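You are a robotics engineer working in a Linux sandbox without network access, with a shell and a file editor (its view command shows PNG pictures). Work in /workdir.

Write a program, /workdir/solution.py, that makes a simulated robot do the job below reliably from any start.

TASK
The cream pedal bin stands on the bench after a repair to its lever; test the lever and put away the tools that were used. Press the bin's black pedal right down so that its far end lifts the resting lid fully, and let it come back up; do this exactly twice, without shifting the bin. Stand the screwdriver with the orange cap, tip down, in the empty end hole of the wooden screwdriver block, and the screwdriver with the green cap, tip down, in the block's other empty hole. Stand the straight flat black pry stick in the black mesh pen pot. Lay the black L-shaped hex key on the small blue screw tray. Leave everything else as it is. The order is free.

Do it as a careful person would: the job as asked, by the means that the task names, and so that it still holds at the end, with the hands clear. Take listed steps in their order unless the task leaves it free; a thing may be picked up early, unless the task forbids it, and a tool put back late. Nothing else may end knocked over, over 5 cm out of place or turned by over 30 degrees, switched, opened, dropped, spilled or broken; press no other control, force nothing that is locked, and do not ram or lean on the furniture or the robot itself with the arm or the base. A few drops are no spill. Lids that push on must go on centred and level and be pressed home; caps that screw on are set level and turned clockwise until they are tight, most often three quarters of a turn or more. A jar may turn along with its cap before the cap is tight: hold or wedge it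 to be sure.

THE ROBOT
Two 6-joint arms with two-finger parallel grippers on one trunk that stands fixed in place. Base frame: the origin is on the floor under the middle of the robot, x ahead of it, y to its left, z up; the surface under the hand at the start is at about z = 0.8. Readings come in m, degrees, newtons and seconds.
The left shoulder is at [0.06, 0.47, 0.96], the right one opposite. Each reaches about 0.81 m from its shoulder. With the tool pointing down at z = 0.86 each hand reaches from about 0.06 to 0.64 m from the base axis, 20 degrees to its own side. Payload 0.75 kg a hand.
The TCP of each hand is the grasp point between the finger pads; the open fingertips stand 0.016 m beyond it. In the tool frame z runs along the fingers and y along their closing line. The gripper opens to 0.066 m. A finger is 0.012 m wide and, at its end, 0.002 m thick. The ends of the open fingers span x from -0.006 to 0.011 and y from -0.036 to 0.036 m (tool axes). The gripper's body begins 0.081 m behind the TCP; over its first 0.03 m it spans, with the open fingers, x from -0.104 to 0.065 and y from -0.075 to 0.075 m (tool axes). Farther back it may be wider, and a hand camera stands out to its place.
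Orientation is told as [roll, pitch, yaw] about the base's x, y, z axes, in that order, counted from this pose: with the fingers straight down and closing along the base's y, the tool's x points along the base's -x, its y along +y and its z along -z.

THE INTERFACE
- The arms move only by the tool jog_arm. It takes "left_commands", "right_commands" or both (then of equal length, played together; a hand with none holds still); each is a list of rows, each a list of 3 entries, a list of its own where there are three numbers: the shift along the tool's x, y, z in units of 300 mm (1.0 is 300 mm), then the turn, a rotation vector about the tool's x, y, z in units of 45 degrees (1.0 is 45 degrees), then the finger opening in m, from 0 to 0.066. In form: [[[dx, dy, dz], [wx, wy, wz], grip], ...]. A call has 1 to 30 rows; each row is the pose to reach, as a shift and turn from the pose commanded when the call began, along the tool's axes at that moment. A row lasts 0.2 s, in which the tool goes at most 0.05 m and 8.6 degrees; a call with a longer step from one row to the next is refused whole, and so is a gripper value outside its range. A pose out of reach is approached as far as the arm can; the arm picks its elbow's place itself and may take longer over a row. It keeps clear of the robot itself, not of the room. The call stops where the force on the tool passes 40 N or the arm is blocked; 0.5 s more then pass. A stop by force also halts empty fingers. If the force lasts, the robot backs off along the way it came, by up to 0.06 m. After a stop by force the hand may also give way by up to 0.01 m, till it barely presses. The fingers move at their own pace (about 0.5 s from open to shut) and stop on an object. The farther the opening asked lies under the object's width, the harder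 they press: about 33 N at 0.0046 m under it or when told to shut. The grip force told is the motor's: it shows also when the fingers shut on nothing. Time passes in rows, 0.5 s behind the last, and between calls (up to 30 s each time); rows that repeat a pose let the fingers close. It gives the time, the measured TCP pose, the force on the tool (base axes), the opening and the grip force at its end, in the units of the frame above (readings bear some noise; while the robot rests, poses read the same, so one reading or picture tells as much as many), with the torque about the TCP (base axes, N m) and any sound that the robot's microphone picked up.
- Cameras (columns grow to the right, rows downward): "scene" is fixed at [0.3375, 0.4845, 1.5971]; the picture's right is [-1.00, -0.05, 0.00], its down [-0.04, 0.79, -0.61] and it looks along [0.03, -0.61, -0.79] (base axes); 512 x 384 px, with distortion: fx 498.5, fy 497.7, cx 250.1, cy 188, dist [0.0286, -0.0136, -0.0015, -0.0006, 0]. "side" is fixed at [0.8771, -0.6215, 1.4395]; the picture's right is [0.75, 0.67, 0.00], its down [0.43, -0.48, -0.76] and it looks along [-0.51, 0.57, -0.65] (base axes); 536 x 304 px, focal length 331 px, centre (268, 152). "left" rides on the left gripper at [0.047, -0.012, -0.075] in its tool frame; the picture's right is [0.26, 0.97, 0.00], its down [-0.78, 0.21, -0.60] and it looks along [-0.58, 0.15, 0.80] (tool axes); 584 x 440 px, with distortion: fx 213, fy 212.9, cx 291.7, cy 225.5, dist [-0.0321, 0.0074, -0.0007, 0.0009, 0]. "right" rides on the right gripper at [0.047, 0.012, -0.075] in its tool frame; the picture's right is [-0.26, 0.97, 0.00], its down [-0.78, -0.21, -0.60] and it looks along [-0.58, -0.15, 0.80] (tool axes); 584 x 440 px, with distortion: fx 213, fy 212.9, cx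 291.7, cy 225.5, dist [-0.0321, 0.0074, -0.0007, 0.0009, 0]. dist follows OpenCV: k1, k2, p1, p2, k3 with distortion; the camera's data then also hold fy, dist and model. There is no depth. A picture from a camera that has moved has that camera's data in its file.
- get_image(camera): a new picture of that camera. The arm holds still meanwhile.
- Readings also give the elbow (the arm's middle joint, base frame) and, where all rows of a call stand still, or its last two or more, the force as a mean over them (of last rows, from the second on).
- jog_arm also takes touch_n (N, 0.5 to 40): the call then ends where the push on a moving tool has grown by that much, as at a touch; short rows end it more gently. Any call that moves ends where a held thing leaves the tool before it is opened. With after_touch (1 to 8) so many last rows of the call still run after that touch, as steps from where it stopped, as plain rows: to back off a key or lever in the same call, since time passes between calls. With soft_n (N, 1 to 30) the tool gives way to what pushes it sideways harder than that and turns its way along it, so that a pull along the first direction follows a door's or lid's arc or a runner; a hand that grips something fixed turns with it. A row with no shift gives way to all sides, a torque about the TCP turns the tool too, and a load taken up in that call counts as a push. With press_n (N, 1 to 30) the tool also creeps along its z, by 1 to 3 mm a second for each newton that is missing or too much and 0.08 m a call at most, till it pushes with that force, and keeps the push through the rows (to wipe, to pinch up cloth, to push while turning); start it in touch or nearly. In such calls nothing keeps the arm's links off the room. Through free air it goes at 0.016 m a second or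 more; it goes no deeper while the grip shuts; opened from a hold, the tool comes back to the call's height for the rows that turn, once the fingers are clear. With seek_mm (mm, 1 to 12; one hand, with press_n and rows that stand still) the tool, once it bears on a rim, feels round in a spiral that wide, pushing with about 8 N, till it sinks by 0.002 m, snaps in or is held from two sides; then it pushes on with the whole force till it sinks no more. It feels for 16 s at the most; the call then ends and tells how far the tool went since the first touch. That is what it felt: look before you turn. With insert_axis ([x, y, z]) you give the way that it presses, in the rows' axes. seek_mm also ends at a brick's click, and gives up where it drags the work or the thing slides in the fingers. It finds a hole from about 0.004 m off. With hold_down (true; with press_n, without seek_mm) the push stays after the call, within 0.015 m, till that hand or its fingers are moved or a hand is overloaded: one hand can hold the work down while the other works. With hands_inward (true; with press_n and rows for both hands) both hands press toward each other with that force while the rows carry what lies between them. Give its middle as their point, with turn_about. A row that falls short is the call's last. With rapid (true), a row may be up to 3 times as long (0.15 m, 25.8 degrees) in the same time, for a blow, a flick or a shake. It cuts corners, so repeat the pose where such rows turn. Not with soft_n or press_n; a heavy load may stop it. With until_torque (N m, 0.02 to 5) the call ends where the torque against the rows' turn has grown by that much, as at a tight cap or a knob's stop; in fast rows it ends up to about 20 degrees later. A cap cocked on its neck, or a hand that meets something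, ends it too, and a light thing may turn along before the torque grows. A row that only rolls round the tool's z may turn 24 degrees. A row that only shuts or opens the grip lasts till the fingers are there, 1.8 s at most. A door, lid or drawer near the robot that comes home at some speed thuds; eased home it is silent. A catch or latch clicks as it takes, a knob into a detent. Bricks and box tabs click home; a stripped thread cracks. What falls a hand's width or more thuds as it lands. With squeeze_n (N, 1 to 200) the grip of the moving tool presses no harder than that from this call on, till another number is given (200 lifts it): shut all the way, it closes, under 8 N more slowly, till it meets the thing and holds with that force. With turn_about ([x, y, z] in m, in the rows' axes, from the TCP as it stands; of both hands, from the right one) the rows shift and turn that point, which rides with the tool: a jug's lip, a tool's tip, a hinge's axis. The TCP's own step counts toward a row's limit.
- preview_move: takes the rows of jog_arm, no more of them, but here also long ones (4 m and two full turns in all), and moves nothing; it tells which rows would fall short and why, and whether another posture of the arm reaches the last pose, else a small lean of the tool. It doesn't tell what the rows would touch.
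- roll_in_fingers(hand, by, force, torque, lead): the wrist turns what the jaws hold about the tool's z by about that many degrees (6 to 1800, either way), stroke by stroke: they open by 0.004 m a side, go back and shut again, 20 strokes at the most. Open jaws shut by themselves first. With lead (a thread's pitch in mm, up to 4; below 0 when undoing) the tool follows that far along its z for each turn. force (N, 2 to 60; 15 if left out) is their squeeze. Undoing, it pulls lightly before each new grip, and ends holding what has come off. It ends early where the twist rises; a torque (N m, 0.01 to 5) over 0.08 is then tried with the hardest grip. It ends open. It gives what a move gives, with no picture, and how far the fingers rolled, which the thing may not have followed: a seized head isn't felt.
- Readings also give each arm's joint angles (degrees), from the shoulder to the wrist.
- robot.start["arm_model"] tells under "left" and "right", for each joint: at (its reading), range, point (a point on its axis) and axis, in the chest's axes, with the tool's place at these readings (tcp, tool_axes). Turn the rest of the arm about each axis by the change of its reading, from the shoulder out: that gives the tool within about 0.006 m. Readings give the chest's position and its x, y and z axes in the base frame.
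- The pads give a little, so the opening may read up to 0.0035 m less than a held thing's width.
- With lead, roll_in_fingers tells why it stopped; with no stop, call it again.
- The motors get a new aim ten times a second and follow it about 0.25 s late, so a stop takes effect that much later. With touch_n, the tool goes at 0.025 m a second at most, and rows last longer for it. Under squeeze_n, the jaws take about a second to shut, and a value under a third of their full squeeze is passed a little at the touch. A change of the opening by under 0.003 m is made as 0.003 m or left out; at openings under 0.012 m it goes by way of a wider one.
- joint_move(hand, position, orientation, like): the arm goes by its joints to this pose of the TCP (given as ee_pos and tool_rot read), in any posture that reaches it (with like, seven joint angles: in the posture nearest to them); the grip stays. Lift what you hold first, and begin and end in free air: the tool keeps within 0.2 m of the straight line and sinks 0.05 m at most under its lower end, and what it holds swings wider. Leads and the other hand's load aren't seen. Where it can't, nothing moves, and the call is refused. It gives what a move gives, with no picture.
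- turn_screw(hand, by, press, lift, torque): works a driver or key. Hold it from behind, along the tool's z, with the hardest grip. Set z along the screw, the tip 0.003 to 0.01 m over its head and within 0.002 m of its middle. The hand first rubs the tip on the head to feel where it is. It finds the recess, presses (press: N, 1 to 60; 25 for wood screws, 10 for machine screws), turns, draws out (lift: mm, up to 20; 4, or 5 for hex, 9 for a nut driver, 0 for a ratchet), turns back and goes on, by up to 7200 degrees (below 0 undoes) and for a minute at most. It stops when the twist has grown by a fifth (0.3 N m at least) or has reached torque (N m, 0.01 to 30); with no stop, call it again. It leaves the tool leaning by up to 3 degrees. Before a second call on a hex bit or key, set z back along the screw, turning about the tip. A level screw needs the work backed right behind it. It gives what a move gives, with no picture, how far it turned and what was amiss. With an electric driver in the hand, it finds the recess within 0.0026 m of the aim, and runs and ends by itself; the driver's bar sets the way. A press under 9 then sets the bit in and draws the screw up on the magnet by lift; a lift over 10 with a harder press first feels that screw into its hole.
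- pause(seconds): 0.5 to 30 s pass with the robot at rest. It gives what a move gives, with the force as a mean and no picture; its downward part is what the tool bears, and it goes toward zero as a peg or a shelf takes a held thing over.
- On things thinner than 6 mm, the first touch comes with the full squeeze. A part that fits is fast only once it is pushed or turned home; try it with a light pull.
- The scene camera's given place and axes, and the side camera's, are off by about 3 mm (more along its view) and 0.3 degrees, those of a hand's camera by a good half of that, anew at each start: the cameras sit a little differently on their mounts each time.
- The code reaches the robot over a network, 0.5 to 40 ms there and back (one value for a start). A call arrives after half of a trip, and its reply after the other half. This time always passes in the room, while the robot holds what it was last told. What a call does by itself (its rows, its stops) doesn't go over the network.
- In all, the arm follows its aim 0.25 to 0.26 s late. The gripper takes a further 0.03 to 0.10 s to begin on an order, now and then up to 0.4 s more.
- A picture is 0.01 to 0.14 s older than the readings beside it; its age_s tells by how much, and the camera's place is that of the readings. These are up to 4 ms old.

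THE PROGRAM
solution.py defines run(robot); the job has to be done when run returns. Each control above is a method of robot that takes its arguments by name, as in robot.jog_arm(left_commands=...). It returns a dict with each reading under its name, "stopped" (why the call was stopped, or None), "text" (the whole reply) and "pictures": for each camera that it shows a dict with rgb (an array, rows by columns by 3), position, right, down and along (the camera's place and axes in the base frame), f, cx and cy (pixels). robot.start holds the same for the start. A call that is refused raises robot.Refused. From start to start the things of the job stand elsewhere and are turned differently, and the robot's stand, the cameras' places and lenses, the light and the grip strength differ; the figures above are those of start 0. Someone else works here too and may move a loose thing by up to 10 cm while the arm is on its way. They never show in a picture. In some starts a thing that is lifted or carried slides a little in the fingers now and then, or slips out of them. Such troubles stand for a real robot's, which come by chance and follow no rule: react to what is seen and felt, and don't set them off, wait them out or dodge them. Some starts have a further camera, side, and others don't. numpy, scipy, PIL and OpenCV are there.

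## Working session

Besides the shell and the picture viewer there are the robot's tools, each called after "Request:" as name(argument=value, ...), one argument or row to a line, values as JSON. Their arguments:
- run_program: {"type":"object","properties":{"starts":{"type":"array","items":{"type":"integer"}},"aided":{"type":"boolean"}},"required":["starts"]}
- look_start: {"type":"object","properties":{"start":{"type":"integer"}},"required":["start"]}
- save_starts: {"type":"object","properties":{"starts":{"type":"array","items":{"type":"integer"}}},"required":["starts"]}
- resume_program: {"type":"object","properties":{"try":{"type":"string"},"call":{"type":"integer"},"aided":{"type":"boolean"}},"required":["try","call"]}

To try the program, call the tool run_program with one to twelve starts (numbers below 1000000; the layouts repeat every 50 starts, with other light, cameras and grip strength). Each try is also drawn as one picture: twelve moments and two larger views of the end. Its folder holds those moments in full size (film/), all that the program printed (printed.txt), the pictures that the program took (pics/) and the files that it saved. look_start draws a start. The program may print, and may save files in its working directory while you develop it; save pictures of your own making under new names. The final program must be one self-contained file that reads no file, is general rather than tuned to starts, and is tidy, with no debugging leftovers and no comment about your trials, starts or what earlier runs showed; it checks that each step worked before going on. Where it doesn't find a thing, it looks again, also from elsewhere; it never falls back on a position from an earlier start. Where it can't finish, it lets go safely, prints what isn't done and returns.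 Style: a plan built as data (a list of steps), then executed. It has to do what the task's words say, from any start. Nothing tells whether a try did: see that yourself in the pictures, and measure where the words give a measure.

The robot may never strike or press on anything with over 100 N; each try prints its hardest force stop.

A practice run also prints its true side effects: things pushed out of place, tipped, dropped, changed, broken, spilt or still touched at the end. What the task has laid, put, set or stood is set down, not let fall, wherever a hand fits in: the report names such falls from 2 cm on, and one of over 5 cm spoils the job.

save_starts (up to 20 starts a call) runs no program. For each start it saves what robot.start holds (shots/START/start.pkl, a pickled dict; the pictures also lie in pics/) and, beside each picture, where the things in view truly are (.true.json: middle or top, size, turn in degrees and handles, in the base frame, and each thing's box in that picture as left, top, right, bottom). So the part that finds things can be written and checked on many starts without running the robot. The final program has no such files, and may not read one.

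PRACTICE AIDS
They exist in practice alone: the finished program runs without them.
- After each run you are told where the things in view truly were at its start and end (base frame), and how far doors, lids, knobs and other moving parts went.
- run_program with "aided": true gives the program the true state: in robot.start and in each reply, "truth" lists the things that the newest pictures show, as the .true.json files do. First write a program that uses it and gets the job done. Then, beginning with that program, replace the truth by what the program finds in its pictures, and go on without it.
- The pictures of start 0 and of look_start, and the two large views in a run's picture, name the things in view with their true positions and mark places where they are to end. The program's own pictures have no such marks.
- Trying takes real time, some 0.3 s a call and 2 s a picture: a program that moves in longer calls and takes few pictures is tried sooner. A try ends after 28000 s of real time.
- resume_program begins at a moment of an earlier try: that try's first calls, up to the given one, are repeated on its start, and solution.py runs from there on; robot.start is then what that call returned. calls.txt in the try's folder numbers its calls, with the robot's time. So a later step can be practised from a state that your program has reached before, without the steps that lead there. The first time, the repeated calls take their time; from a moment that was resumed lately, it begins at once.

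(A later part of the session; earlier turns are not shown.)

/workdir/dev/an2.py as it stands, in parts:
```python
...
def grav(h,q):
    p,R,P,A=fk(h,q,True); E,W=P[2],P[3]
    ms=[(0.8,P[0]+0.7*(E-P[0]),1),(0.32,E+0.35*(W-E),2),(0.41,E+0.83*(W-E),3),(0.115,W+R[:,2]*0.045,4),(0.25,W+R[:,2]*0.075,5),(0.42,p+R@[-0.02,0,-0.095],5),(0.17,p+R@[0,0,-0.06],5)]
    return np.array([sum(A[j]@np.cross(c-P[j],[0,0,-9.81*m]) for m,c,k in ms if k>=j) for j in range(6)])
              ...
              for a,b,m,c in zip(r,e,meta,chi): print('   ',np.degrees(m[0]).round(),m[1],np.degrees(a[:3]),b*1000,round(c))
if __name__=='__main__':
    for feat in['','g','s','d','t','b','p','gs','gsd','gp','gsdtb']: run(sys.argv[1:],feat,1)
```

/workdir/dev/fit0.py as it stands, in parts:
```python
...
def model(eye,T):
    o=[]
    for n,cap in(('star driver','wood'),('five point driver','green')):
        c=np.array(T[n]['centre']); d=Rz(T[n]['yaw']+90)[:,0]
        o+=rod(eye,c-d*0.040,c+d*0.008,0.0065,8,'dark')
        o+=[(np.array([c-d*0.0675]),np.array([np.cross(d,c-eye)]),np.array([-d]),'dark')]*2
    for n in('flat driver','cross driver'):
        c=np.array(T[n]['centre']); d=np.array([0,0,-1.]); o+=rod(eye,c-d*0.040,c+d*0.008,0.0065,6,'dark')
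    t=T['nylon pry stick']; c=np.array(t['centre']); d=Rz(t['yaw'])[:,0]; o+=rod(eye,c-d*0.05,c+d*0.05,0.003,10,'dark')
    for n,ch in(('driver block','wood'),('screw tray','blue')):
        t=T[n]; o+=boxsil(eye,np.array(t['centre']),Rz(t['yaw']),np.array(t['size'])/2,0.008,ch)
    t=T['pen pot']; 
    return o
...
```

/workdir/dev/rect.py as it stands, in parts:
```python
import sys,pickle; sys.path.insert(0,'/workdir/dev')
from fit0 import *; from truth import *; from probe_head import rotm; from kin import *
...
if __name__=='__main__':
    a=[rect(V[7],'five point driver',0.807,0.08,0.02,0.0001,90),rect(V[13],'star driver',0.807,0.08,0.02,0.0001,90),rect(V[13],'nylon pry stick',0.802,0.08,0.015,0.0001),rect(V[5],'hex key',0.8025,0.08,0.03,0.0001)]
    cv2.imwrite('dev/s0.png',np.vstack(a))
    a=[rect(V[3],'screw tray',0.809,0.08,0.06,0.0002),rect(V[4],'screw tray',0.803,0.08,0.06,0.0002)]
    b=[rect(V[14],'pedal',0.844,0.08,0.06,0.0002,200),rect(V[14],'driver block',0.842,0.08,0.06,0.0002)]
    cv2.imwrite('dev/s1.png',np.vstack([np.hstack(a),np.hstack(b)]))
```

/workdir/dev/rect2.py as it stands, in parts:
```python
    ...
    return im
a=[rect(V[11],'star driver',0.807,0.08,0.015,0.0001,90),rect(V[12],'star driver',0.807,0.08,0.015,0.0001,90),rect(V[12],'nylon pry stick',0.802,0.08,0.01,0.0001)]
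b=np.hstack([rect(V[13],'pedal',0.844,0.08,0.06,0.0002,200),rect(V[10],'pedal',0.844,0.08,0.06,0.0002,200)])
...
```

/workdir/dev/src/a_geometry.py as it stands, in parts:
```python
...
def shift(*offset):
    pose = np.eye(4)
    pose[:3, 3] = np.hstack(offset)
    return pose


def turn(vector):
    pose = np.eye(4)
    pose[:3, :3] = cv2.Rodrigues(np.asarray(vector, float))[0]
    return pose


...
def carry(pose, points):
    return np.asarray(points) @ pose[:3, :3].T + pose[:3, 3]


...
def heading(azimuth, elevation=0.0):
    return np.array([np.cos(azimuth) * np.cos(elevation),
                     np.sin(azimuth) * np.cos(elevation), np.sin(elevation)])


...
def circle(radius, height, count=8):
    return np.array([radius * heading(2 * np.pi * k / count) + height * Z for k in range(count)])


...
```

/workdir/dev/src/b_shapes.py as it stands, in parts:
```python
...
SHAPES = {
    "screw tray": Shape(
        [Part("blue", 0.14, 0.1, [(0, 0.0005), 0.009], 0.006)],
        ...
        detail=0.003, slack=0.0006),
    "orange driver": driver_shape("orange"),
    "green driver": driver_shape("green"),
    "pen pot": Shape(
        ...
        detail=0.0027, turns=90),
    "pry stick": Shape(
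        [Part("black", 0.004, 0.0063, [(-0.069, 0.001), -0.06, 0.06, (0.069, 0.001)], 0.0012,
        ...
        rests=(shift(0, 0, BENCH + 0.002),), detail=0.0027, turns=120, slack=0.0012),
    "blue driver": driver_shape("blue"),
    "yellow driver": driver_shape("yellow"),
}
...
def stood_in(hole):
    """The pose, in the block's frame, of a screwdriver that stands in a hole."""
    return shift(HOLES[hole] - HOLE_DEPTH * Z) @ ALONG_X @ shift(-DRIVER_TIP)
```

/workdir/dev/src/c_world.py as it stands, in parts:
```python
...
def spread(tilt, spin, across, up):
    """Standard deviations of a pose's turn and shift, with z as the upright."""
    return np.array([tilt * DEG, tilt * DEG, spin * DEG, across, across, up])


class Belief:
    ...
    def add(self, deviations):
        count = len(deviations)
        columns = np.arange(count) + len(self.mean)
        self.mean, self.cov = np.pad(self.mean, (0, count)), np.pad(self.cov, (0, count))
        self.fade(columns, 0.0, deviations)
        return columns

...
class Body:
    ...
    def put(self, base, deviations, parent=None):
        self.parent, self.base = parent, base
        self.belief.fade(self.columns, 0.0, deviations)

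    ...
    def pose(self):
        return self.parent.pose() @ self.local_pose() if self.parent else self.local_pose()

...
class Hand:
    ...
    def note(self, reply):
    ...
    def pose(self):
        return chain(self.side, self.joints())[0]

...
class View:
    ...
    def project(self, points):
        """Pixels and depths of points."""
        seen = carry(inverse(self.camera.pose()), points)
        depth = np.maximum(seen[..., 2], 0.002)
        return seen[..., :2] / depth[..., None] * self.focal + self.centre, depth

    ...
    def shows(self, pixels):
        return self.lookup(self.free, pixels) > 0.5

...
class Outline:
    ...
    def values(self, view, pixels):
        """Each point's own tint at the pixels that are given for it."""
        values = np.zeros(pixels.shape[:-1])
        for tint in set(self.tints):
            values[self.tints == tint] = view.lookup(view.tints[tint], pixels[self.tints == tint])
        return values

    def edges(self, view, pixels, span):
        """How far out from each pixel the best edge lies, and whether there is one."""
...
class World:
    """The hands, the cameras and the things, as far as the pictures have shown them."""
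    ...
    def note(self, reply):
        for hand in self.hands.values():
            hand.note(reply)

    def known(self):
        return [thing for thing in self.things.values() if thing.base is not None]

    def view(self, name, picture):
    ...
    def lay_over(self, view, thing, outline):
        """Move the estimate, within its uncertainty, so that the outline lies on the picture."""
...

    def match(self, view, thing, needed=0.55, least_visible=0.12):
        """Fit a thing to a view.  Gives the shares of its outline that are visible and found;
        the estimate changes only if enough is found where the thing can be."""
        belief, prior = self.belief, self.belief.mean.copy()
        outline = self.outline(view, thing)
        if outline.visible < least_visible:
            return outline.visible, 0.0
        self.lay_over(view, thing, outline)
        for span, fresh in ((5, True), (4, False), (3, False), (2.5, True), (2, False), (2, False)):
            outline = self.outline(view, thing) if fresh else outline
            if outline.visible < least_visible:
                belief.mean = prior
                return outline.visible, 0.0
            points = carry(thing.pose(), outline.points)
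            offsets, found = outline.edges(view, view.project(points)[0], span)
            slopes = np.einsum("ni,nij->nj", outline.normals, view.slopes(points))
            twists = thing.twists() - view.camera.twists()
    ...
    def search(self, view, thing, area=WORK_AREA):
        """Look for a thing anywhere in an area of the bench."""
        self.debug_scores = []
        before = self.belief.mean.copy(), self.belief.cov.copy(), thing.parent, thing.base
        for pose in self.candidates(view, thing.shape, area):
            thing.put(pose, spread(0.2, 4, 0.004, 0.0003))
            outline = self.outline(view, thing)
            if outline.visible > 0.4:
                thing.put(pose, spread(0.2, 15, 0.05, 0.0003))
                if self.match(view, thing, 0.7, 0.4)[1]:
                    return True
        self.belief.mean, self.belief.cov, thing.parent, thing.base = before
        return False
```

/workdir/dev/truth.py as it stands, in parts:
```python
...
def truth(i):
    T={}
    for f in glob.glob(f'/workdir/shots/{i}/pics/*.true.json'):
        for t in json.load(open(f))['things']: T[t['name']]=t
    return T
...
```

```bash
cd /workdir/dev/src; python - <<'E'
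s=open('c_world.py').read()
s=s.replace('''    def match(self, view, thing, needed=0.55, least_visible=0.12):''','''    def match(self, view, thing, needed=0.55, least_visible=0.12, overlaid=False):''')
s=s.replace('''        self.lay_over(view, thing, outline)
        for span''','''        if not overlaid:
            self.lay_over(view, thing, outline)
        for span''')
s=s.replace('''            thing.put(pose, spread(0.2, 4, 0.004, 0.0003))
            outline = self.outline(view, thing)
            if outline.visible > 0.4:
                thing.put(pose, spread(0.2, 15, 0.05, 0.0003))
                if self.match(view, thing, 0.7, 0.4)[1]:
                    return True
''','''            thing.put(pose, spread(0.2, 15, 0.05, 0.0003))
            if self.match(view, thing, 0.7, 0.4, overlaid=True)[1]:
                return True
''')
s+='''    def see(self, view):
        """Use a view for all things; gives the names of those that it shows."""
        shown = set()
        for thing in sorted(self.things.values(), key=lambda thing: thing.base is None):
            if thing.base is not None:
                visible, found = self.match(view, thing)
                self.debug_log(view, thing, visible, found)
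                if found:
                    shown.add(thing.name)
            elif thing.name not in STANDING:
                if self.search(view, thing):
                    shown.add(thing.name)
                self.debug_log(view, thing, None, thing.name in shown)
            elif self.things["block"].base is not None:
                thing.put(stood_in(STANDING[thing.name]), spread(1, 0.1, 0.002, 0.0005),
                          self.things["block"])
        return shown

'''
open('c_world.py','w').write(s)
E
cat > ../build.sh <<'E'
#!/bin/bash
cd /workdir/dev/src; cat a_*.py b_*.py c_*.py $(ls d_*.py e_*.py 2>/dev/null) > /workdir/dev/sol.py
E
chmod +x ../build.sh; ../build.sh
cat > ../dbg.py <<'E'
import sys,pickle,time; sys.path.insert(0,'/workdir/dev')
import sol; from sol import *; from truth import truth,start,IDS
np.set_printoptions(precision=1,suppress=True,linewidth=220)
NAMES={'screw tray':'screw tray','block':'driver block','orange driver':'star driver','green driver':'five point driver','pen pot':'pen pot','bin':'pedal','hex key':'hex key','pry stick':'nylon pry stick','blue driver':'cross driver','yellow driver':'flat driver'}
def centre(t):
    n=t.name; off={'screw tray':[0,0,.0045],'block':[0,0,.021],'pen pot':[0,0,.049],'bin':[0,0,.039],'hex key':[0,0.0153,0],'pry stick':[0,0,0]}.get(n,[0.0605,0,0])
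    return carry(t.pose(),off)
def errs(w,T):
    return {t.name:(centre(t)-T[NAMES[t.name]]['centre'])*1000 for t in w.known() if NAMES[t.name] in T}
def picture(view):
    g=-view.tints['black']/1.8; b=view.tints['blue']/3; return np.clip(np.stack([g+b/2,g,g-b/2],-1)*220,0,255).astype(np.uint8)
def draw(w,view,sc=1):
    im=picture(view); im[view.free<.5]=im[view.free<.5]*[1,.6,.6]+[40,0,0]
    im=cv2.resize(im,None,fx=sc,fy=sc,interpolation=cv2.INTER_CUBIC)
    for t in w.known():
        o=w.outline(view,t)
        if not len(o.points): continue
        u=view.project(carry(t.pose(),o.points))[0]; off,f=o.edges(view,u,2)
        for a,b,c in zip(u,off,f): cv2.circle(im,tuple(int(round(x)) for x in (a+.5)*sc-.5),1,(0,255,0) if c and abs(b)<1.2 else (0,0,255),-1)
    c=np.zeros((440*sc,584*sc,3),np.uint8); im=im[:440*sc,:584*sc]; c[:im.shape[0],:im.shape[1]]=im; return c
def sheet(ims,cols,out='/workdir/dev/s0.png'):
    ims=list(ims)
    while len(ims)%cols: ims.append(ims[0]*0)
    cv2.imwrite(out,np.vstack([np.hstack(ims[i:i+cols]) for i in range(0,len(ims),cols)]))
E
cat > ../rep.py <<'E'
from dbg import *
run=sys.argv[1]; L=pickle.load(open(run+'/log.pkl','rb')); T=truth(int(run.split('start')[1])%50); w=World(); ims=[]; line_=[]; RES={}
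def log(view,thing,vis,found):
    n=thing.name[:4]
    if vis is None: line_.append(f'?{n}{"+" if found else "-"}{np.round(w.debug_scores,2).tolist()}')
    elif vis>=0.12: line_.append(f'{n} {vis:.1f}/{found:.1f}/{w.debug[3]:.0f}')
    if found and view.camera.parent:
        o,off,f,chi,px=w.debug
        for p,n_,t,a,b,c in zip(o.points,o.normals,o.tints,off,f,px): RES.setdefault(thing.name,[]).append((*p,a,b,c,t))
w.debug_log=log
for tag,o in L:
    if 'left_ee_pos' in o: w.note(o)
    for c,p in sorted(o.get('pictures',{}).items(),key=lambda a:a[0] in SIDES):
        t0=time.time(); v=w.view(c,p); line_.clear(); w.see(v); print(len(ims),c,'%.1fs'%(time.time()-t0),' '.join(line_),'| wob',w.belief.mean[w.hands[c].changing]/DEG if c in SIDES else ''); ims.append(draw(w,v))
for k,e in errs(w,T).items(): print(k,e)
for h in w.hands.values(): print(h.side,w.belief.mean[h.lasting]/DEG,np.sqrt(np.diag(w.belief.cov))[h.lasting]/DEG)
for c in w.cameras.values(): print(c.name,w.belief.mean[c.columns]*([57.3]*3+[1000]*3))
pickle.dump(RES,open('/tmp/res.pkl','wb'))
sel=[int(a) for a in sys.argv[2:]] or range(9); sheet([ims[i] for i in sel],3)
E
cd /workdir; python dev/rep.py runs/006_start0 0 1 2 3 4 9 12 15 24
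```

```text
0 scene 4.6s ?scre+[0.83, 0.83, 0.75, 0.75, 0.68, 0.68, 0.68, 0.68] ?bloc+[0.97, 0.92, 0.85, 0.78, 0.72, 0.71, 0.71] ?oran+[1.0, 0.78] ?gree+[1.0, 0.84, 0.58, 0.58] ?pen +[0.74] ?bin-[1.0, 1.0, 0.99, 0.96, 0.95, 0.95, 0.95, 0.94, 0.94, 0.94, 0.92] ?hex -[0.84, 0.77, 0.75, 0.71, 0.71, 0.7, 0.67, 0.66, 0.64, 0.63, 0.62, 0.61, 0.61, 0.59, 0.58, 0.58, 0.57, 0.57, 0.56, 0.56, 0.56] ?pry +[1.0, 1.0, 0.84, 0.84, 0.75, 0.75, 0.72, 0.72] | wob 
1 side 1.8s scre 1.0/1.0/8 bloc 0.9/1.0/0 oran 0.8/0.9/1 gree 0.8/0.9/1 pen  0.8/0.8/1 pry  1.0/1.0/1 blue 0.9/1.0/1 yell 0.9/1.0/0 ?bin+[0.99, 0.98, 0.95, 0.95, 0.93, 0.93, 0.93, 0.92] ?hex +[0.8, 0.76, 0.76, 0.76, 0.74, 0.74, 0.72, 0.69, 0.68, 0.66, 0.64, 0.64, 0.62, 0.62, 0.61, 0.61, 0.6, 0.59, 0.58, 0.58, 0.58, 0.58, 0.58, 0.58, 0.57, 0.57, 0.57, 0.56] | wob 
2 right 0.5s scre 0.7/1.0/1 bloc 0.9/1.0/1 oran 0.7/1.0/1 gree 0.9/1.0/0 pen  0.2/1.0/0 hex  1.0/0.8/14 pry  0.9/0.9/0 blue 0.9/1.0/4 yell 0.9/1.0/2 | wob [-0. -0. -0. -0.  0. -0.]
3 left 0.5s oran 0.6/1.0/1 gree 0.7/1.0/4 pen  0.8/0.8/1 bin 0.6/0.6/8 pry  0.9/1.0/0 | wob [-0. -0. -0.  0.  0. -0.]
4 right 0.3s scre 0.6/1.0/1 bloc 0.9/1.0/2 oran 1.0/1.0/4 gree 1.0/1.0/0 hex  1.0/0.0/4 pry  0.6/1.0/0 blue 0.9/1.0/4 yell 0.9/1.0/2 | wob [ 0.   0.1 -0.  -0.   0.   0. ]
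5 right 0.1s scre 0.8/1.0/5 hex  1.0/0.0/6 | wob [-0.   0.1  0.1 -0.1  0.1  0. ]
6 right 0.5s scre 0.8/1.0/1 bloc 0.2/1.0/1 oran 0.9/0.9/2 gree 0.9/0.9/0 pen  0.3/1.0/0 bin 0.2/0.6/0 pry  1.0/1.0/0 | wob [-0.   0.1  0.   0.  -0.  -0. ]
7 right 0.2s scre 0.4/1.0/1 bloc 0.4/1.0/1 gree 0.4/0.9/1 hex  1.0/0.0/2 blue 0.2/1.0/0 yell 0.2/1.0/0 | wob [ 0.  -0.1  0.   0.   0.1 -0. ]
8 right 0.5s scre 0.1/1.0/0 oran 0.9/1.0/1 gree 0.9/1.0/0 pen  0.1/0.9/0 bin 0.1/0.0/0 hex  0.1/0.6/1 pry  0.8/1.0/0 | wob [ 0.  -0.1  0.   0.1  0.1 -0. ]
9 right 0.4s oran 1.0/1.0/1 gree 0.9/1.0/0 pen  0.2/0.9/0 pry  1.0/1.0/0 | wob [ 0.  -0.  -0.   0.1 -0.1 -0. ]
10 right 0.2s oran 1.0/1.0/2 pen  0.4/1.0/1 pry  0.7/1.0/0 | wob [ 0.   0.  -0.1  0.1 -0.3  0. ]
11 right 0.3s scre 0.3/1.0/0 bloc 0.7/1.0/0 oran 0.9/1.0/5 gree 0.9/1.0/1 bin 0.3/0.7/0 pry  0.6/1.0/0 blue 0.4/1.0/0 | wob [ 0.1 -0.  -0.1  0.1  0.   0.1]
12 right 0.2s bloc 0.5/1.0/0 bin 0.5/0.0/0 | wob [0.  0.  0.  0.1 0.  0. ]
13 right 0.4s bloc 0.3/1.0/0 bin 0.4/0.6/0 hex  0.1/0.9/0 pry  0.3/0.7/0 | wob [ 0.   0.   0.   0.1  0.  -0. ]
14 right 0.3s oran 0.9/1.0/1 pen  0.8/1.0/1 bin 0.2/0.0/0 pry  1.0/1.0/0 | wob [-0.   0.  -0.   0.1 -0.1  0.1]
15 right 0.3s bloc 0.8/1.0/1 bin 0.7/0.0/0 hex  0.2/0.7/0 blue 0.9/1.0/1 yell 0.9/0.8/1 | wob [ 0.   0.1  0.   0.  -0.1  0.1]
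16 left 0.3s scre 1.0/0.9/7 bloc 0.9/1.0/5 oran 1.0/0.7/3 gree 1.0/0.9/0 bin 0.1/0.7/0 hex  0.5/0.0/0 blue 0.5/0.7/0 yell 0.4/0.9/0 | wob [ 0.  -0.  -0.   0.2 -0.1 -0. ]
17 left 0.3s scre 1.0/0.9/1 bloc 0.9/1.0/0 oran 1.0/0.7/0 gree 1.0/1.0/0 bin 0.1/0.8/0 hex  0.5/0.6/0 blue 0.5/0.6/0 yell 0.3/0.9/0 | wob [ 0.  -0.  -0.   0.2 -0.1 -0. ]
18 right 0.4s bloc 0.9/1.0/0 oran 0.8/1.0/1 gree 1.0/1.0/1 pen  0.7/1.0/0 bin 0.2/0.0/0 hex  0.1/0.0/0 pry  0.8/1.0/0 blue 0.4/1.0/0 yell 0.2/1.0/0 | wob [-0.  -0.  -0.1 -0.  -0.   0.1]
19 left 0.3s scre 1.0/0.9/1 bloc 0.9/1.0/0 oran 1.0/0.7/0 gree 1.0/0.9/0 bin 0.1/0.8/0 hex  0.5/0.6/0 blue 0.5/0.6/0 yell 0.3/0.9/0 | wob [ 0.  -0.  -0.   0.2 -0.1 -0.1]
20 left 0.5s scre 1.0/0.9/1 bloc 0.9/1.0/0 oran 1.0/0.7/0 gree 1.0/1.0/0 bin 0.1/0.8/0 hex  0.5/0.6/0 blue 0.5/0.6/0 yell 0.3/0.9/0 | wob [ 0.  -0.  -0.   0.2 -0.1 -0.1]
21 right 0.5s bloc 0.9/1.0/0 oran 0.3/1.0/1 gree 0.9/1.0/0 pry  0.4/1.0/0 blue 0.4/1.0/0 yell 0.2/1.0/0 | wob [-0.  -0.1 -0.1  0.   0.   0.1]
22 left 0.6s scre 1.0/1.0/0 bloc 0.9/1.0/0 oran 1.0/0.7/0 gree 1.0/1.0/0 bin 0.1/0.8/0 hex  0.5/0.6/0 blue 0.5/0.6/0 yell 0.3/0.9/0 | wob [ 0.  -0.  -0.   0.2 -0.1 -0. ]
23 left 0.6s scre 1.0/1.0/0 bloc 0.9/1.0/0 oran 1.0/0.7/1 gree 1.0/1.0/0 bin 0.1/0.9/0 hex  0.5/0.0/0 blue 0.5/0.6/0 yell 0.3/0.9/0 | wob [ 0.  -0.1 -0.   0.2 -0.1 -0.1]
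24 right 0.3s bloc 0.9/1.0/0 oran 0.5/1.0/1 gree 0.9/1.0/0 hex  0.1/0.0/0 blue 0.4/1.0/0 yell 0.2/1.0/0 | wob [-0.  -0.1 -0.1  0.   0.   0. ]
25 right 0.3s scre 0.7/1.0/0 bloc 0.2/1.0/0 oran 1.0/1.0/0 gree 1.0/1.0/0 bin 0.2/0.0/0 pry  0.6/1.0/0 blue 0.9/1.0/1 | wob [ 0. -0. -0. -0.  0.  0.]
26 scene 0.6s scre 0.2/0.8/0 bloc 0.9/1.0/0 bin 0.5/0.0/0 hex  0.7/0.6/4 blue 0.9/0.9/0 yell 0.7/0.8/2 | wob 
27 side 0.7s scre 1.0/1.0/0 bloc 0.9/1.0/1 oran 0.8/0.9/0 gree 0.8/0.9/0 pen  0.6/0.8/0 bin 0.6/0.8/0 hex  1.0/0.7/2 pry  1.0/1.0/0 blue 0.9/1.0/0 yell 0.9/1.0/0 | wob 
screw tray [-9.3 -3.8  0.4]
block [-7.2 -2.6 -0.5]
orange driver [-8.3 -1.3 -0.5]
green driver [-8.4 -2.2 -0.4]
pen pot [-7.8 -0.1 -0.1]
bin [-5.7 -2.   0.1]
hex key [293.2 -57.2   1.4]
pry stick [-5.7 -1.6 -0.3]
blue driver [-6.9 -2.9  0.9]
yellow driver [-7.  -2.9  1. ]
left [-1.5 -0.9  1.   2.6 -0.8 -2.8] [0.2 0.4 0.5 0.2 0.4 0.4]
right [-0.1 -0.1 -0.  -0.2  2.7  0.2] [0.2 0.2 0.2 0.1 0.2 0.2]
scene [ 0.2  0.1 -0.1 -1.4  2.1  4. ]
side [-0.2  0.2 -0.1 -3.4 -6.9  6.1]
right [ 0.1 -0.1 -0.   1.5  1.3 -2.7]
left [-0.1  0.2 -0.  -0.1 -1.8 -1.4]
```

View /workdir/dev/s0.png

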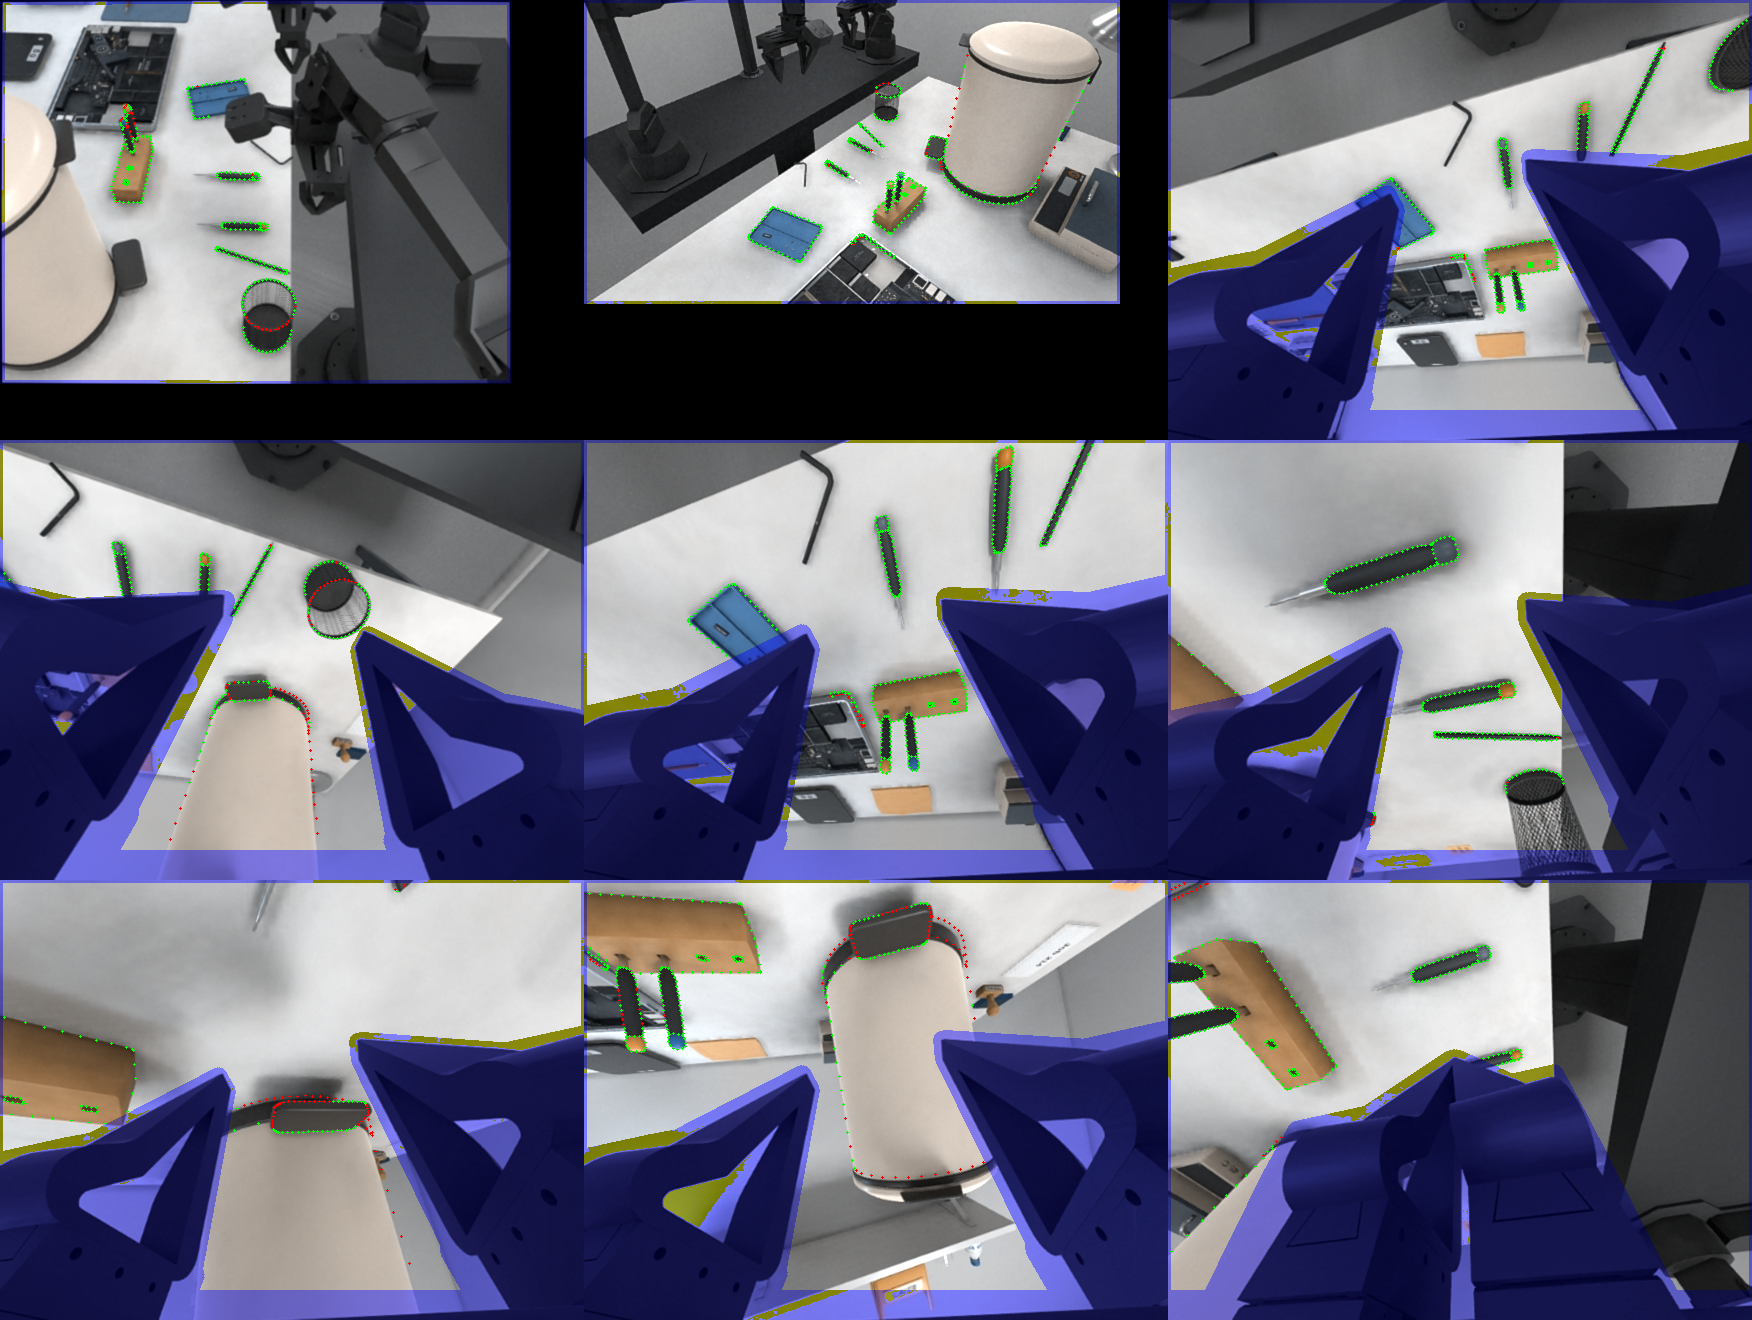

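```bash
cd /workdir; cat >> dev/dbg.py <<'E'
def true_pose(name,T):
    t=T[NAMES[name]]; c=np.array(t['centre'],float); yaw=t.get('yaw',0)*DEG
    if name=='screw tray': return shift(c[:2],0.8)@turn(Z*yaw)
    if name=='block': return shift(c[:2],0.8)@turn(Z*yaw)
    if name=='pen pot': return shift(c[:2],0.8)
    if name=='bin': return shift(c[:2],0.8)@turn(Z*20*DEG)
    if name=='pry stick': return shift(c[:2],0.802)@turn(Z*yaw)
    if name=='hex key':
        h=np.array(t['handles'][0])-c; s=-np.sign(h@heading(yaw+np.pi/2)); return shift(c[:2],0.8025)@turn(Z*yaw)@turn(X*np.pi*(s<0))@shift(0,-0.0153,0)
    if name in STANDING: return shift(c)@ALONG_X@shift(-0.0605,0,0)
    return shift(c[:2],0.8068)@turn(Z*(yaw+np.pi/2))@shift(-0.0605,0,0)
E
cat > dev/rep2.py <<'E'
from dbg import *
from an2 import grav
def go(run,half=0.0,sag=0,show=False,skip=()):
    L=pickle.load(open(run+'/log.pkl','rb')); T=truth(int(run.split('start')[1])%50)
    if sag:
        class H(Hand):
            def __init__(s,b,side): Hand0.__init__(s,b,side); s.sag=b.add(np.array([1e-4,1,1,1,1,1])*DEG*sag)
            def g(s): return grav(s.side,s.read)/[1,6,4,1,1,.3]
            def error(s): return Hand0.error(s)+s.belief.mean[s.sag]*s.g()
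            def twists(s): t=Hand0.twists(s); t[:,s.sag]=t[:,s.lasting]*s.g(); return t
        sol.Hand=H
    else: sol.Hand=Hand0
    w=World(); chi=[]; wob=[]; ims=[]; RES={}
    for n,t in w.things.items():
        if n not in skip: t.put(true_pose(n,T),spread(0.1 if n not in STANDING else 1,0.4,0.0004 if n not in STANDING else .002,0.0002))
    def log(view,thing,vis,found):
        if found and view.camera.parent:
            chi.append(w.debug[3]); o,off,f,c,px=w.debug
            for p,t,a,b,c in zip(o.points,o.tints,off,f,px): RES.setdefault(thing.name,[]).append((*p,a,b,c,t))
    w.debug_log=log; w.search=lambda *a:False
    for tag,o in L:
        if 'left_ee_pos' in o: w.note(o)
        for c,p in sorted(o.get('pictures',{}).items(),key=lambda a:a[0] in SIDES):
            p=dict(p); p['cx']+=half; p['cy']+=half; v=w.view(c,p); w.see(v)
            if c in SIDES: wob.append(w.belief.mean[w.hands[c].changing]/DEG)
            if show: ims.append(draw(w,v))
    np.set_printoptions(precision=2)
    print(run,'half',half,'sag',sag,'n',len(chi),'chi sum %.0f'%sum(chi),'wob',np.sqrt(np.mean(np.square(wob),0)))
    for h in w.hands.values(): print('  ',h.side,w.belief.mean[h.lasting]/DEG,w.belief.mean[h.sag]/DEG if sag else '')
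    np.set_printoptions(precision=1)
    print('  ',*[f'{c.name} {w.belief.mean[c.columns]*([57.3]*3+[1000]*3)}' for c in w.cameras.values()])
    print('  ',*[f'{k[:4]}{e}' for k,e in errs(w,T).items()])
    return w,ims,RES
Hand0=Hand
if __name__=='__main__':
    for half in(0,-0.5):
        for sag in(0,1.5):
            for r in('runs/005_start0','runs/006_start0'): go(r,half,sag,skip=('bin',))
E
python dev/rep2.py
```

```text
runs/005_start0 half 0 sag 0 n 300 chi sum 190 wob [ 0.04  0.06  0.06  0.07  0.09  0.08]
   left [-1.08 -0.18  0.51  2.77 -0.86 -2.48] 
   right [-0.62  1.25 -1.83 -0.22  3.09 -0.37] 
   scene [ 0.1  0.   0.1  2.3  2.8  1.2] side [-0.1  0.2 -0.   3.4 -2.7  3.9] right [ 0.1 -0.2 -0.   1.7  1.4 -3.5] left [ 0.   0.  -0.  -1.5  0.2 -1.5]
   scre[-0.8 -1.3  0.6] bloc[ 0.3 -0.3 -0.7] oran[-0.3  0.5 -0.4] gree[-0.4 -0.  -0.4] pen [-0.4  0.5  0.1] hex [-1.1 -0.3 -0.1] pry [ 0.9  0.4 -0.1] blue[ 0.8 -0.5  0.6] yell[ 0.8 -0.7  0.6]
runs/006_start0 half 0 sag 0 n 132 chi sum 145 wob [ 0.06  0.1   0.08  0.1   0.11  0.08]
   left [-0.78 -0.15  0.25  2.64 -0.65 -2.32] 
   right [-0.55  1.24 -1.82 -0.35  3.05 -0.32] 
   scene [ 0.2 -0.   0.2  1.8  1.4  0.8] side [-0.1  0.1  0.1  3.  -2.   4.1] right [ 0.  -0.  -0.   0.3  1.5 -4.2] left [-0.   0.2  0.  -1.4 -1.7 -0.9]
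   scre[-0.4 -0.9  0.4] bloc[ 0.3 -0.  -0.5] oran[-0.5  0.3 -0.3] gree[-0.2 -0.  -0.3] pen [-0.4  0.1 -0.1] hex [-0.9 -0.4  0.1] pry [ 0.4  0.  -0.1] blue[ 0.7 -0.2  0.5] yell[ 0.7 -0.3  0.6]
runs/005_start0 half 0 sag 1.5 n 300 chi sum 184 wob [ 0.03  0.04  0.04  0.07  0.09  0.09]
   left [-1.07 -0.34  0.3   2.77 -0.82 -2.48] [ 0.    0.11  0.18  0.09 -0.09  0.01]
   right [-0.65  2.15 -2.17 -0.2   3.09 -0.38] [ 0.   -0.69  0.32 -0.05 -0.4  -0.23]
   scene [ 0.1  0.   0.1  2.3  2.8  1.1] side [-0.1  0.2  0.   3.4 -2.7  3.8] right [ 0.1 -0.2 -0.   2.   1.4 -3.8] left [ 0.   0.  -0.  -1.5  0.2 -1.4]
   scre[-0.7 -1.3  0.6] bloc[ 0.3 -0.3 -0.7] oran[-0.3  0.5 -0.4] gree[-0.3  0.  -0.4] pen [-0.4  0.5  0.1] hex [-1.  -0.2 -0. ] pry [ 0.9  0.4 -0.1] blue[ 0.8 -0.5  0.6] yell[ 0.8 -0.6  0.6]
runs/006_start0 half 0 sag 1.5 n 132 chi sum 140 wob [ 0.06  0.1   0.07  0.08  0.09  0.09]
   left [-0.71 -0.2   0.15  2.43 -0.54 -2.32] [ 0.    0.03  0.08  0.72 -0.13  0.02]
   right [-0.56  1.42 -0.54 -0.31  3.16 -0.34] [ 0.   -0.09 -1.31  0.16 -0.72  0.02]
   scene [ 0.2  0.   0.2  1.9  1.6  0.8] side [-0.1  0.1  0.1  3.1 -2.1  4.3] right [ 0.  -0.  -0.   0.4  1.4 -4.4] left [-0.   0.1  0.  -1.8 -1.8 -0.6]
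   scre[-0.4 -1.   0.4] bloc[ 0.3 -0.  -0.5] oran[-0.4  0.3 -0.3] gree[-0.2 -0.  -0.3] pen [-0.4  0.2 -0.1] hex [-0.9 -0.4  0.1] pry [ 0.4  0.1 -0.1] blue[ 0.8 -0.2  0.5] yell[ 0.8 -0.3  0.6]
runs/005_start0 half -0.5 sag 0 n 300 chi sum 183 wob [ 0.03  0.06  0.06  0.06  0.09  0.08]
   left [-1.07 -0.18  0.5   2.76 -0.85 -2.44] 
   right [-0.61  1.23 -1.81 -0.23  3.08 -0.32] 
   scene [ 0.1 -0.   0.1  2.8  2.5  1.4] side [-0.1  0.3  0.1  3.6 -2.7  4.1] right [ 0.1 -0.1 -0.   2.   1.  -3.1] left [ 0.1  0.1 -0.  -1.6 -0.2 -1. ]
   scre[-0.8 -1.3  0.6] bloc[ 0.3 -0.2 -0.6] oran[-0.4  0.5 -0.3] gree[-0.4  0.  -0.4] pen [-0.4  0.3  0.1] hex [-1.1 -0.2 -0.1] pry [ 0.9  0.4 -0.1] blue[ 0.9 -0.5  0.6] yell[ 0.8 -0.6  0.6]
runs/006_start0 half -0.5 sag 0 n 132 chi sum 133 wob [ 0.06  0.1   0.07  0.11  0.11  0.08]
   left [-0.85  0.08 -0.    2.71 -0.54 -2.42] 
   right [-0.59  1.19 -1.74 -0.31  2.99 -0.32] 
   scene [ 0.1 -0.   0.2  1.9  1.5  0.4] side [-0.1  0.2  0.1  3.  -2.2  4.2] right [ 0.1  0.1 -0.   0.4  1.4 -3.9] left [ 0.   0.2  0.  -1.2 -1.8 -1.5]
   scre[-0.3 -1.   0.4] bloc[ 0.2 -0.  -0.5] oran[-0.4  0.3 -0.3] gree[-0.2 -0.  -0.3] pen [-0.4  0.1 -0.1] hex [-0.9 -0.4  0.1] pry [ 0.4  0.  -0.1] blue[ 0.8 -0.3  0.5] yell[ 0.7 -0.3  0.6]
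runs/005_start0 half -0.5 sag 1.5 n 300 chi sum 175 wob [ 0.03  0.04  0.05  0.06  0.09  0.09]
   left [-1.07 -0.2   0.38  2.76 -0.83 -2.43] [ 0.    0.02  0.09  0.1   0.02  0.15]
   right [-0.63  2.07 -2.49 -0.22  3.09 -0.34] [ 0.   -0.65  0.65 -0.04 -0.5  -0.24]
   scene [ 0.1 -0.   0.1  2.8  2.5  1.3] side [-0.1  0.3  0.1  3.7 -2.6  4. ] right [ 0.1 -0.1 -0.   2.2  1.  -3.4] left [ 0.1  0.1 -0.  -1.6 -0.2 -0.9]
   scre[-0.7 -1.3  0.6] bloc[ 0.4 -0.2 -0.6] oran[-0.3  0.5 -0.3] gree[-0.4  0.  -0.4] pen [-0.4  0.3  0.1] hex [-1.1 -0.2 -0.1] pry [ 0.9  0.4 -0.1] blue[ 0.9 -0.4  0.6] yell[ 0.9 -0.6  0.6]
runs/006_start0 half -0.5 sag 1.5 n 132 chi sum 129 wob [ 0.06  0.09  0.06  0.08  0.09  0.1 ]
   left [-0.77 -0.2   0.03  2.45 -0.43 -2.43] [ 0.    0.23 -0.03  0.89 -0.03  0.02]
   right [-0.6   1.31 -0.51 -0.27  3.11 -0.34] [ 0.   -0.04 -1.27  0.16 -0.81  0.02]
   scene [ 0.1 -0.   0.2  2.   1.6  0.4] side [-0.1  0.2  0.1  3.1 -2.2  4.3] right [ 0.1  0.  -0.   0.4  1.3 -4.2] left [-0.   0.1  0.  -1.7 -1.8 -1.1]
   scre[-0.3 -1.   0.4] bloc[ 0.3  0.  -0.5] oran[-0.4  0.3 -0.3] gree[-0.2 -0.  -0.3] pen [-0.4  0.2 -0.1] hex [-0.9 -0.4  0.2] pry [ 0.4  0.1 -0.1] blue[ 0.8 -0.2  0.5] yell[ 0.8 -0.3  0.6]
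```

```bash
cd /workdir; cat > dev/rep3.py <<'E'
from rep2 import *
R={}
for r in('runs/005_start0','runs/006_start0'):
    w,ims,RES=go(r,-0.5,0,show='6' in r)
    for k,v in RES.items(): R.setdefault(k,[]).extend(v)
sheet([cv2.resize(ims[i][y:y+293,x:x+389],None,fx=1.5,fy=1.5) for i,x,y in((12,150,140),(15,150,0),(15,150,140),(3,150,140),(1,190,0),(0,0,80))],3)
def stat(name,label,f):
    A=[r for r in R.get(name,[]) if r[4] and abs(r[3])<2.5 and f(np.array(r[:3])*1000,r[6])]
    if len(A)<8: print(name,label,'few'); return
    o=np.array([r[3] for r in A]); px=np.array([r[5] for r in A])*1000; M=np.c_[o*0+1,1/px]; w=np.ones(len(o))
    for _ in range(5): x=np.linalg.lstsq(M*w[:,None],o*w,rcond=None)[0]; w=1/(1+((o-M@x)/0.5)**2)
    print(f'{name:14s}{label:16s} n {len(o):5d} mean px {np.median(o):5.2f} = {x[0]:5.2f} px + {x[1]:5.2f} mm  mad {np.median(abs(o-M@x)):.2f}  px {px.min():.1f}-{px.max():.1f}')
for n in('orange driver','green driver','blue driver'):
    stat(n,'cap end',lambda p,t:p[0]<-6); stat(n,'cap side',lambda p,t:-4<p[0]<3); stat(n,'cap joint',lambda p,t:p[0]>6 and t!='black'); stat(n,'handle joint',lambda p,t:p[0]<7 and t=='black')
    stat(n,'handle side',lambda p,t:17<p[0]<69); stat(n,'handle end',lambda p,t:p[0]>78)
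n='screw tray'; stat(n,'x top',lambda p,t:abs(p[0])>69 and p[2]>8); stat(n,'x bot',lambda p,t:abs(p[0])>69 and p[2]<1); stat(n,'y top',lambda p,t:abs(p[1])>49 and p[2]>8); stat(n,'y bot',lambda p,t:abs(p[1])>49 and p[2]<1); stat(n,'corner',lambda p,t:abs(p[1])>45 and abs(p[0])>65)
n='block'; stat(n,'x top',lambda p,t:abs(p[0])>70 and abs(p[1])<22 and p[2]>40); stat(n,'x bot',lambda p,t:abs(p[0])>70 and abs(p[1])<22 and p[2]<2); stat(n,'y top',lambda p,t:abs(p[1])>24 and abs(p[0])<68 and p[2]>40); stat(n,'y bot',lambda p,t:abs(p[1])>24 and abs(p[0])<68 and p[2]<2); stat(n,'vert',lambda p,t:4<p[2]<38); stat(n,'hole',lambda p,t:t=='hole')
n='pen pot'; stat(n,'foot',lambda p,t:p[2]<1); stat(n,'foot top',lambda p,t:6<p[2]<8); stat(n,'rim low',lambda p,t:90<p[2]<93); stat(n,'rim',lambda p,t:p[2]>97)
n='hex key'; stat(n,'side',lambda p,t:abs(p[0])<38); stat(n,'end',lambda p,t:p[0]<-47); stat(n,'short',lambda p,t:8<p[1]<31); stat(n,'short end',lambda p,t:p[1]>33)
n='pry stick'; stat(n,'side',lambda p,t:abs(p[0])<55); stat(n,'end-',lambda p,t:p[0]<-68); stat(n,'end+',lambda p,t:p[0]>68)
n='bin'; stat(n,'pedal front',lambda p,t:p[0]<-22 and abs(p[1])<35); stat(n,'pedal back',lambda p,t:20<p[0]<25 and abs(p[1])<35 and 30<p[2]<45); stat(n,'pedal side',lambda p,t:abs(p[0])<14 and abs(p[1])>43); stat(n,'foot',lambda p,t:p[2]<1); stat(n,'body low',lambda p,t:t=='pale' and p[2]<27); stat(n,'body',lambda p,t:t=='pale' and 50<p[2]<320); stat(n,'body top',lambda p,t:p[2]>332)
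E
python dev/rep3.py
```

```text
runs/005_start0 half -0.5 sag 0 n 315 chi sum 188 wob [ 0.03  0.06  0.06  0.07  0.09  0.09]
   left [-1.08 -0.18  0.49  2.76 -0.83 -2.46] 
   right [-0.6   1.26 -1.86 -0.23  3.12 -0.34] 
   scene [ 0.1 -0.   0.1  2.7  2.5  1.3] side [-0.1  0.3  0.1  3.6 -2.6  4.2] right [ 0.1 -0.1 -0.   2.   0.8 -3.1] left [ 0.1  0.1 -0.  -1.6 -0.2 -1. ]
   scre[-0.8 -1.3  0.6] bloc[ 0.3 -0.2 -0.6] oran[-0.4  0.5 -0.3] gree[-0.4  0.  -0.4] pen [-0.5  0.3  0. ] bin[ 0.3 -0.   0.1] hex [-1.2 -0.3 -0.1] pry [ 0.9  0.3 -0.1] blue[ 0.8 -0.4  0.6] yell[ 0.8 -0.5  0.6]
runs/006_start0 half -0.5 sag 0 n 143 chi sum 135 wob [ 0.06  0.1   0.07  0.11  0.12  0.08]
   left [-0.87  0.07 -0.02  2.74 -0.53 -2.48] 
   right [-0.58  1.24 -1.78 -0.31  3.01 -0.34] 
   scene [ 0.1 -0.   0.2  1.8  1.7  0.3] side [-0.1  0.2  0.2  3.3 -1.9  4.3] right [ 0.   0.1 -0.   0.3  1.4 -4.2] left [-0.   0.2  0.  -0.7 -2.  -1.4]
   scre[-0.2 -1.   0.4] bloc[ 0.2  0.1 -0.5] oran[-0.5  0.3 -0.4] gree[-0.2 -0.  -0.3] pen [-0.5  0.1 -0.1] bin[ 0.2 -0.2  0.1] hex [-0.9 -0.4  0.2] pry [ 0.4  0.  -0.1] blue[ 0.7 -0.1  0.5] yell[ 0.8 -0.2  0.5]
orange driver cap end          n   148 mean px -0.38 = -0.31 px + -0.06 mm  mad 0.18  px 0.6-1.7
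orange driver cap side         n   172 mean px  0.03 = -0.25 px +  0.28 mm  mad 0.11  px 0.6-1.7
orange driver cap joint        n   136 mean px -0.33 = -0.11 px + -0.21 mm  mad 0.14  px 0.6-1.6
orange driver handle joint     n   138 mean px -0.00 =  0.24 px + -0.23 mm  mad 0.23  px 0.6-1.7
orange driver handle side      n   977 mean px  0.15 =  0.08 px +  0.08 mm  mad 0.11  px 0.6-1.7
orange driver handle end       n   226 mean px -0.36 = -0.41 px +  0.07 mm  mad 0.29  px 0.6-1.7
green driver  cap end          n   139 mean px -0.46 = -0.49 px +  0.06 mm  mad 0.28  px 0.6-1.7
green driver  cap side         n   151 mean px -0.12 = -0.46 px +  0.36 mm  mad 0.14  px 0.6-1.7
green driver  cap joint        n   137 mean px -0.40 = -0.21 px + -0.20 mm  mad 0.17  px 0.6-1.7
green driver  handle joint     n   100 mean px  0.06 = -0.17 px +  0.41 mm  mad 0.30  px 0.6-1.7
green driver  handle side      n   944 mean px  0.12 =  0.05 px +  0.10 mm  mad 0.11  px 0.6-1.8
green driver  handle end       n   225 mean px -0.29 = -0.36 px +  0.11 mm  mad 0.26  px 0.6-1.8
blue driver   cap end          n    64 mean px -0.05 = -0.53 px +  0.62 mm  mad 0.09  px 0.8-2.0
blue driver   cap side         n    66 mean px -0.12 = -0.51 px +  0.54 mm  mad 0.12  px 0.8-2.0
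blue driver   cap joint        n    78 mean px -0.43 = -0.80 px +  0.52 mm  mad 0.13  px 0.9-2.0
blue driver handle joint few
blue driver   handle side      n   470 mean px  0.02 = -0.18 px +  0.25 mm  mad 0.09  px 0.7-2.1
blue driver   handle end       n   154 mean px -0.05 = -0.56 px +  0.74 mm  mad 0.13  px 0.8-2.1
screw tray    x top            n   382 mean px  0.05 = -0.09 px +  0.21 mm  mad 0.13  px 0.6-3.1
screw tray    x bot            n    46 mean px -0.04 =  0.07 px + -0.18 mm  mad 0.16  px 0.9-2.7
screw tray    y top            n   366 mean px -0.16 = -0.52 px +  0.51 mm  mad 0.19  px 0.5-3.1
screw tray    y bot            n   461 mean px -0.14 = -1.06 px +  1.44 mm  mad 0.16  px 0.5-2.6
screw tray    corner           n   270 mean px -0.32 = -0.73 px +  0.65 mm  mad 0.24  px 0.6-3.1
block         x top            n   200 mean px  0.29 = -0.25 px +  0.87 mm  mad 0.17  px 0.9-2.3
block         x bot            n   133 mean px -0.08 = -0.38 px +  0.46 mm  mad 0.19  px 0.8-2.2
block         y top            n   449 mean px  0.22 = -0.29 px +  0.84 mm  mad 0.11  px 0.7-2.3
block         y bot            n   708 mean px -0.04 = -0.63 px +  0.95 mm  mad 0.13  px 0.6-2.3
block         vert             n   300 mean px -0.46 = -0.53 px +  0.11 mm  mad 0.18  px 0.9-2.3
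block         hole             n   860 mean px  0.11 =  0.09 px +  0.04 mm  mad 0.15  px 0.6-2.2
pen pot       foot             n   469 mean px -0.07 =  0.07 px + -0.21 mm  mad 0.25  px 0.7-2.2
pen pot       foot top         n    43 mean px  0.25 = -0.39 px +  0.88 mm  mad 0.25  px 0.8-2.3
pen pot       rim low          n   310 mean px  0.58 =  0.05 px +  0.52 mm  mad 0.38  px 0.5-1.7
pen pot       rim              n   367 mean px  0.20 =  0.07 px +  0.13 mm  mad 0.26  px 0.6-1.7
hex key       side             n  1054 mean px -0.02 = -0.23 px +  0.24 mm  mad 0.14  px 0.6-2.1
hex key       end              n   174 mean px -0.28 = -0.40 px +  0.15 mm  mad 0.16  px 0.7-2.2
hex key       short            n   342 mean px -0.03 = -0.39 px +  0.41 mm  mad 0.17  px 0.5-1.9
hex key       short end        n    77 mean px -0.17 = -0.23 px +  0.04 mm  mad 0.12  px 0.9-1.9
pry stick     side             n  1242 mean px  0.02 =  0.03 px + -0.01 mm  mad 0.16  px 0.6-2.0
pry stick     end-             n   209 mean px  0.61 = -0.42 px +  1.18 mm  mad 0.30  px 0.5-1.9
pry stick     end+             n    79 mean px -0.69 =  0.50 px + -1.54 mm  mad 0.32  px 0.9-2.0
bin           pedal front      n   187 mean px -0.24 =  0.32 px + -0.58 mm  mad 0.16  px 0.7-2.1
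bin           pedal back       n   190 mean px -0.21 = -0.26 px + -0.00 mm  mad 0.20  px 0.8-2.2
bin           pedal side       n    73 mean px  0.88 =  1.71 px + -0.97 mm  mad 0.26  px 0.9-2.1
bin           foot             n   116 mean px -1.50 = -3.32 px +  4.01 mm  mad 0.42  px 1.0-2.7
bin           body low         n    65 mean px -1.16 = -0.67 px + -1.04 mm  mad 0.37  px 1.0-2.6
bin           body             n    68 mean px -1.07 = -1.62 px +  0.99 mm  mad 0.36  px 1.0-2.5
bin body top few
```

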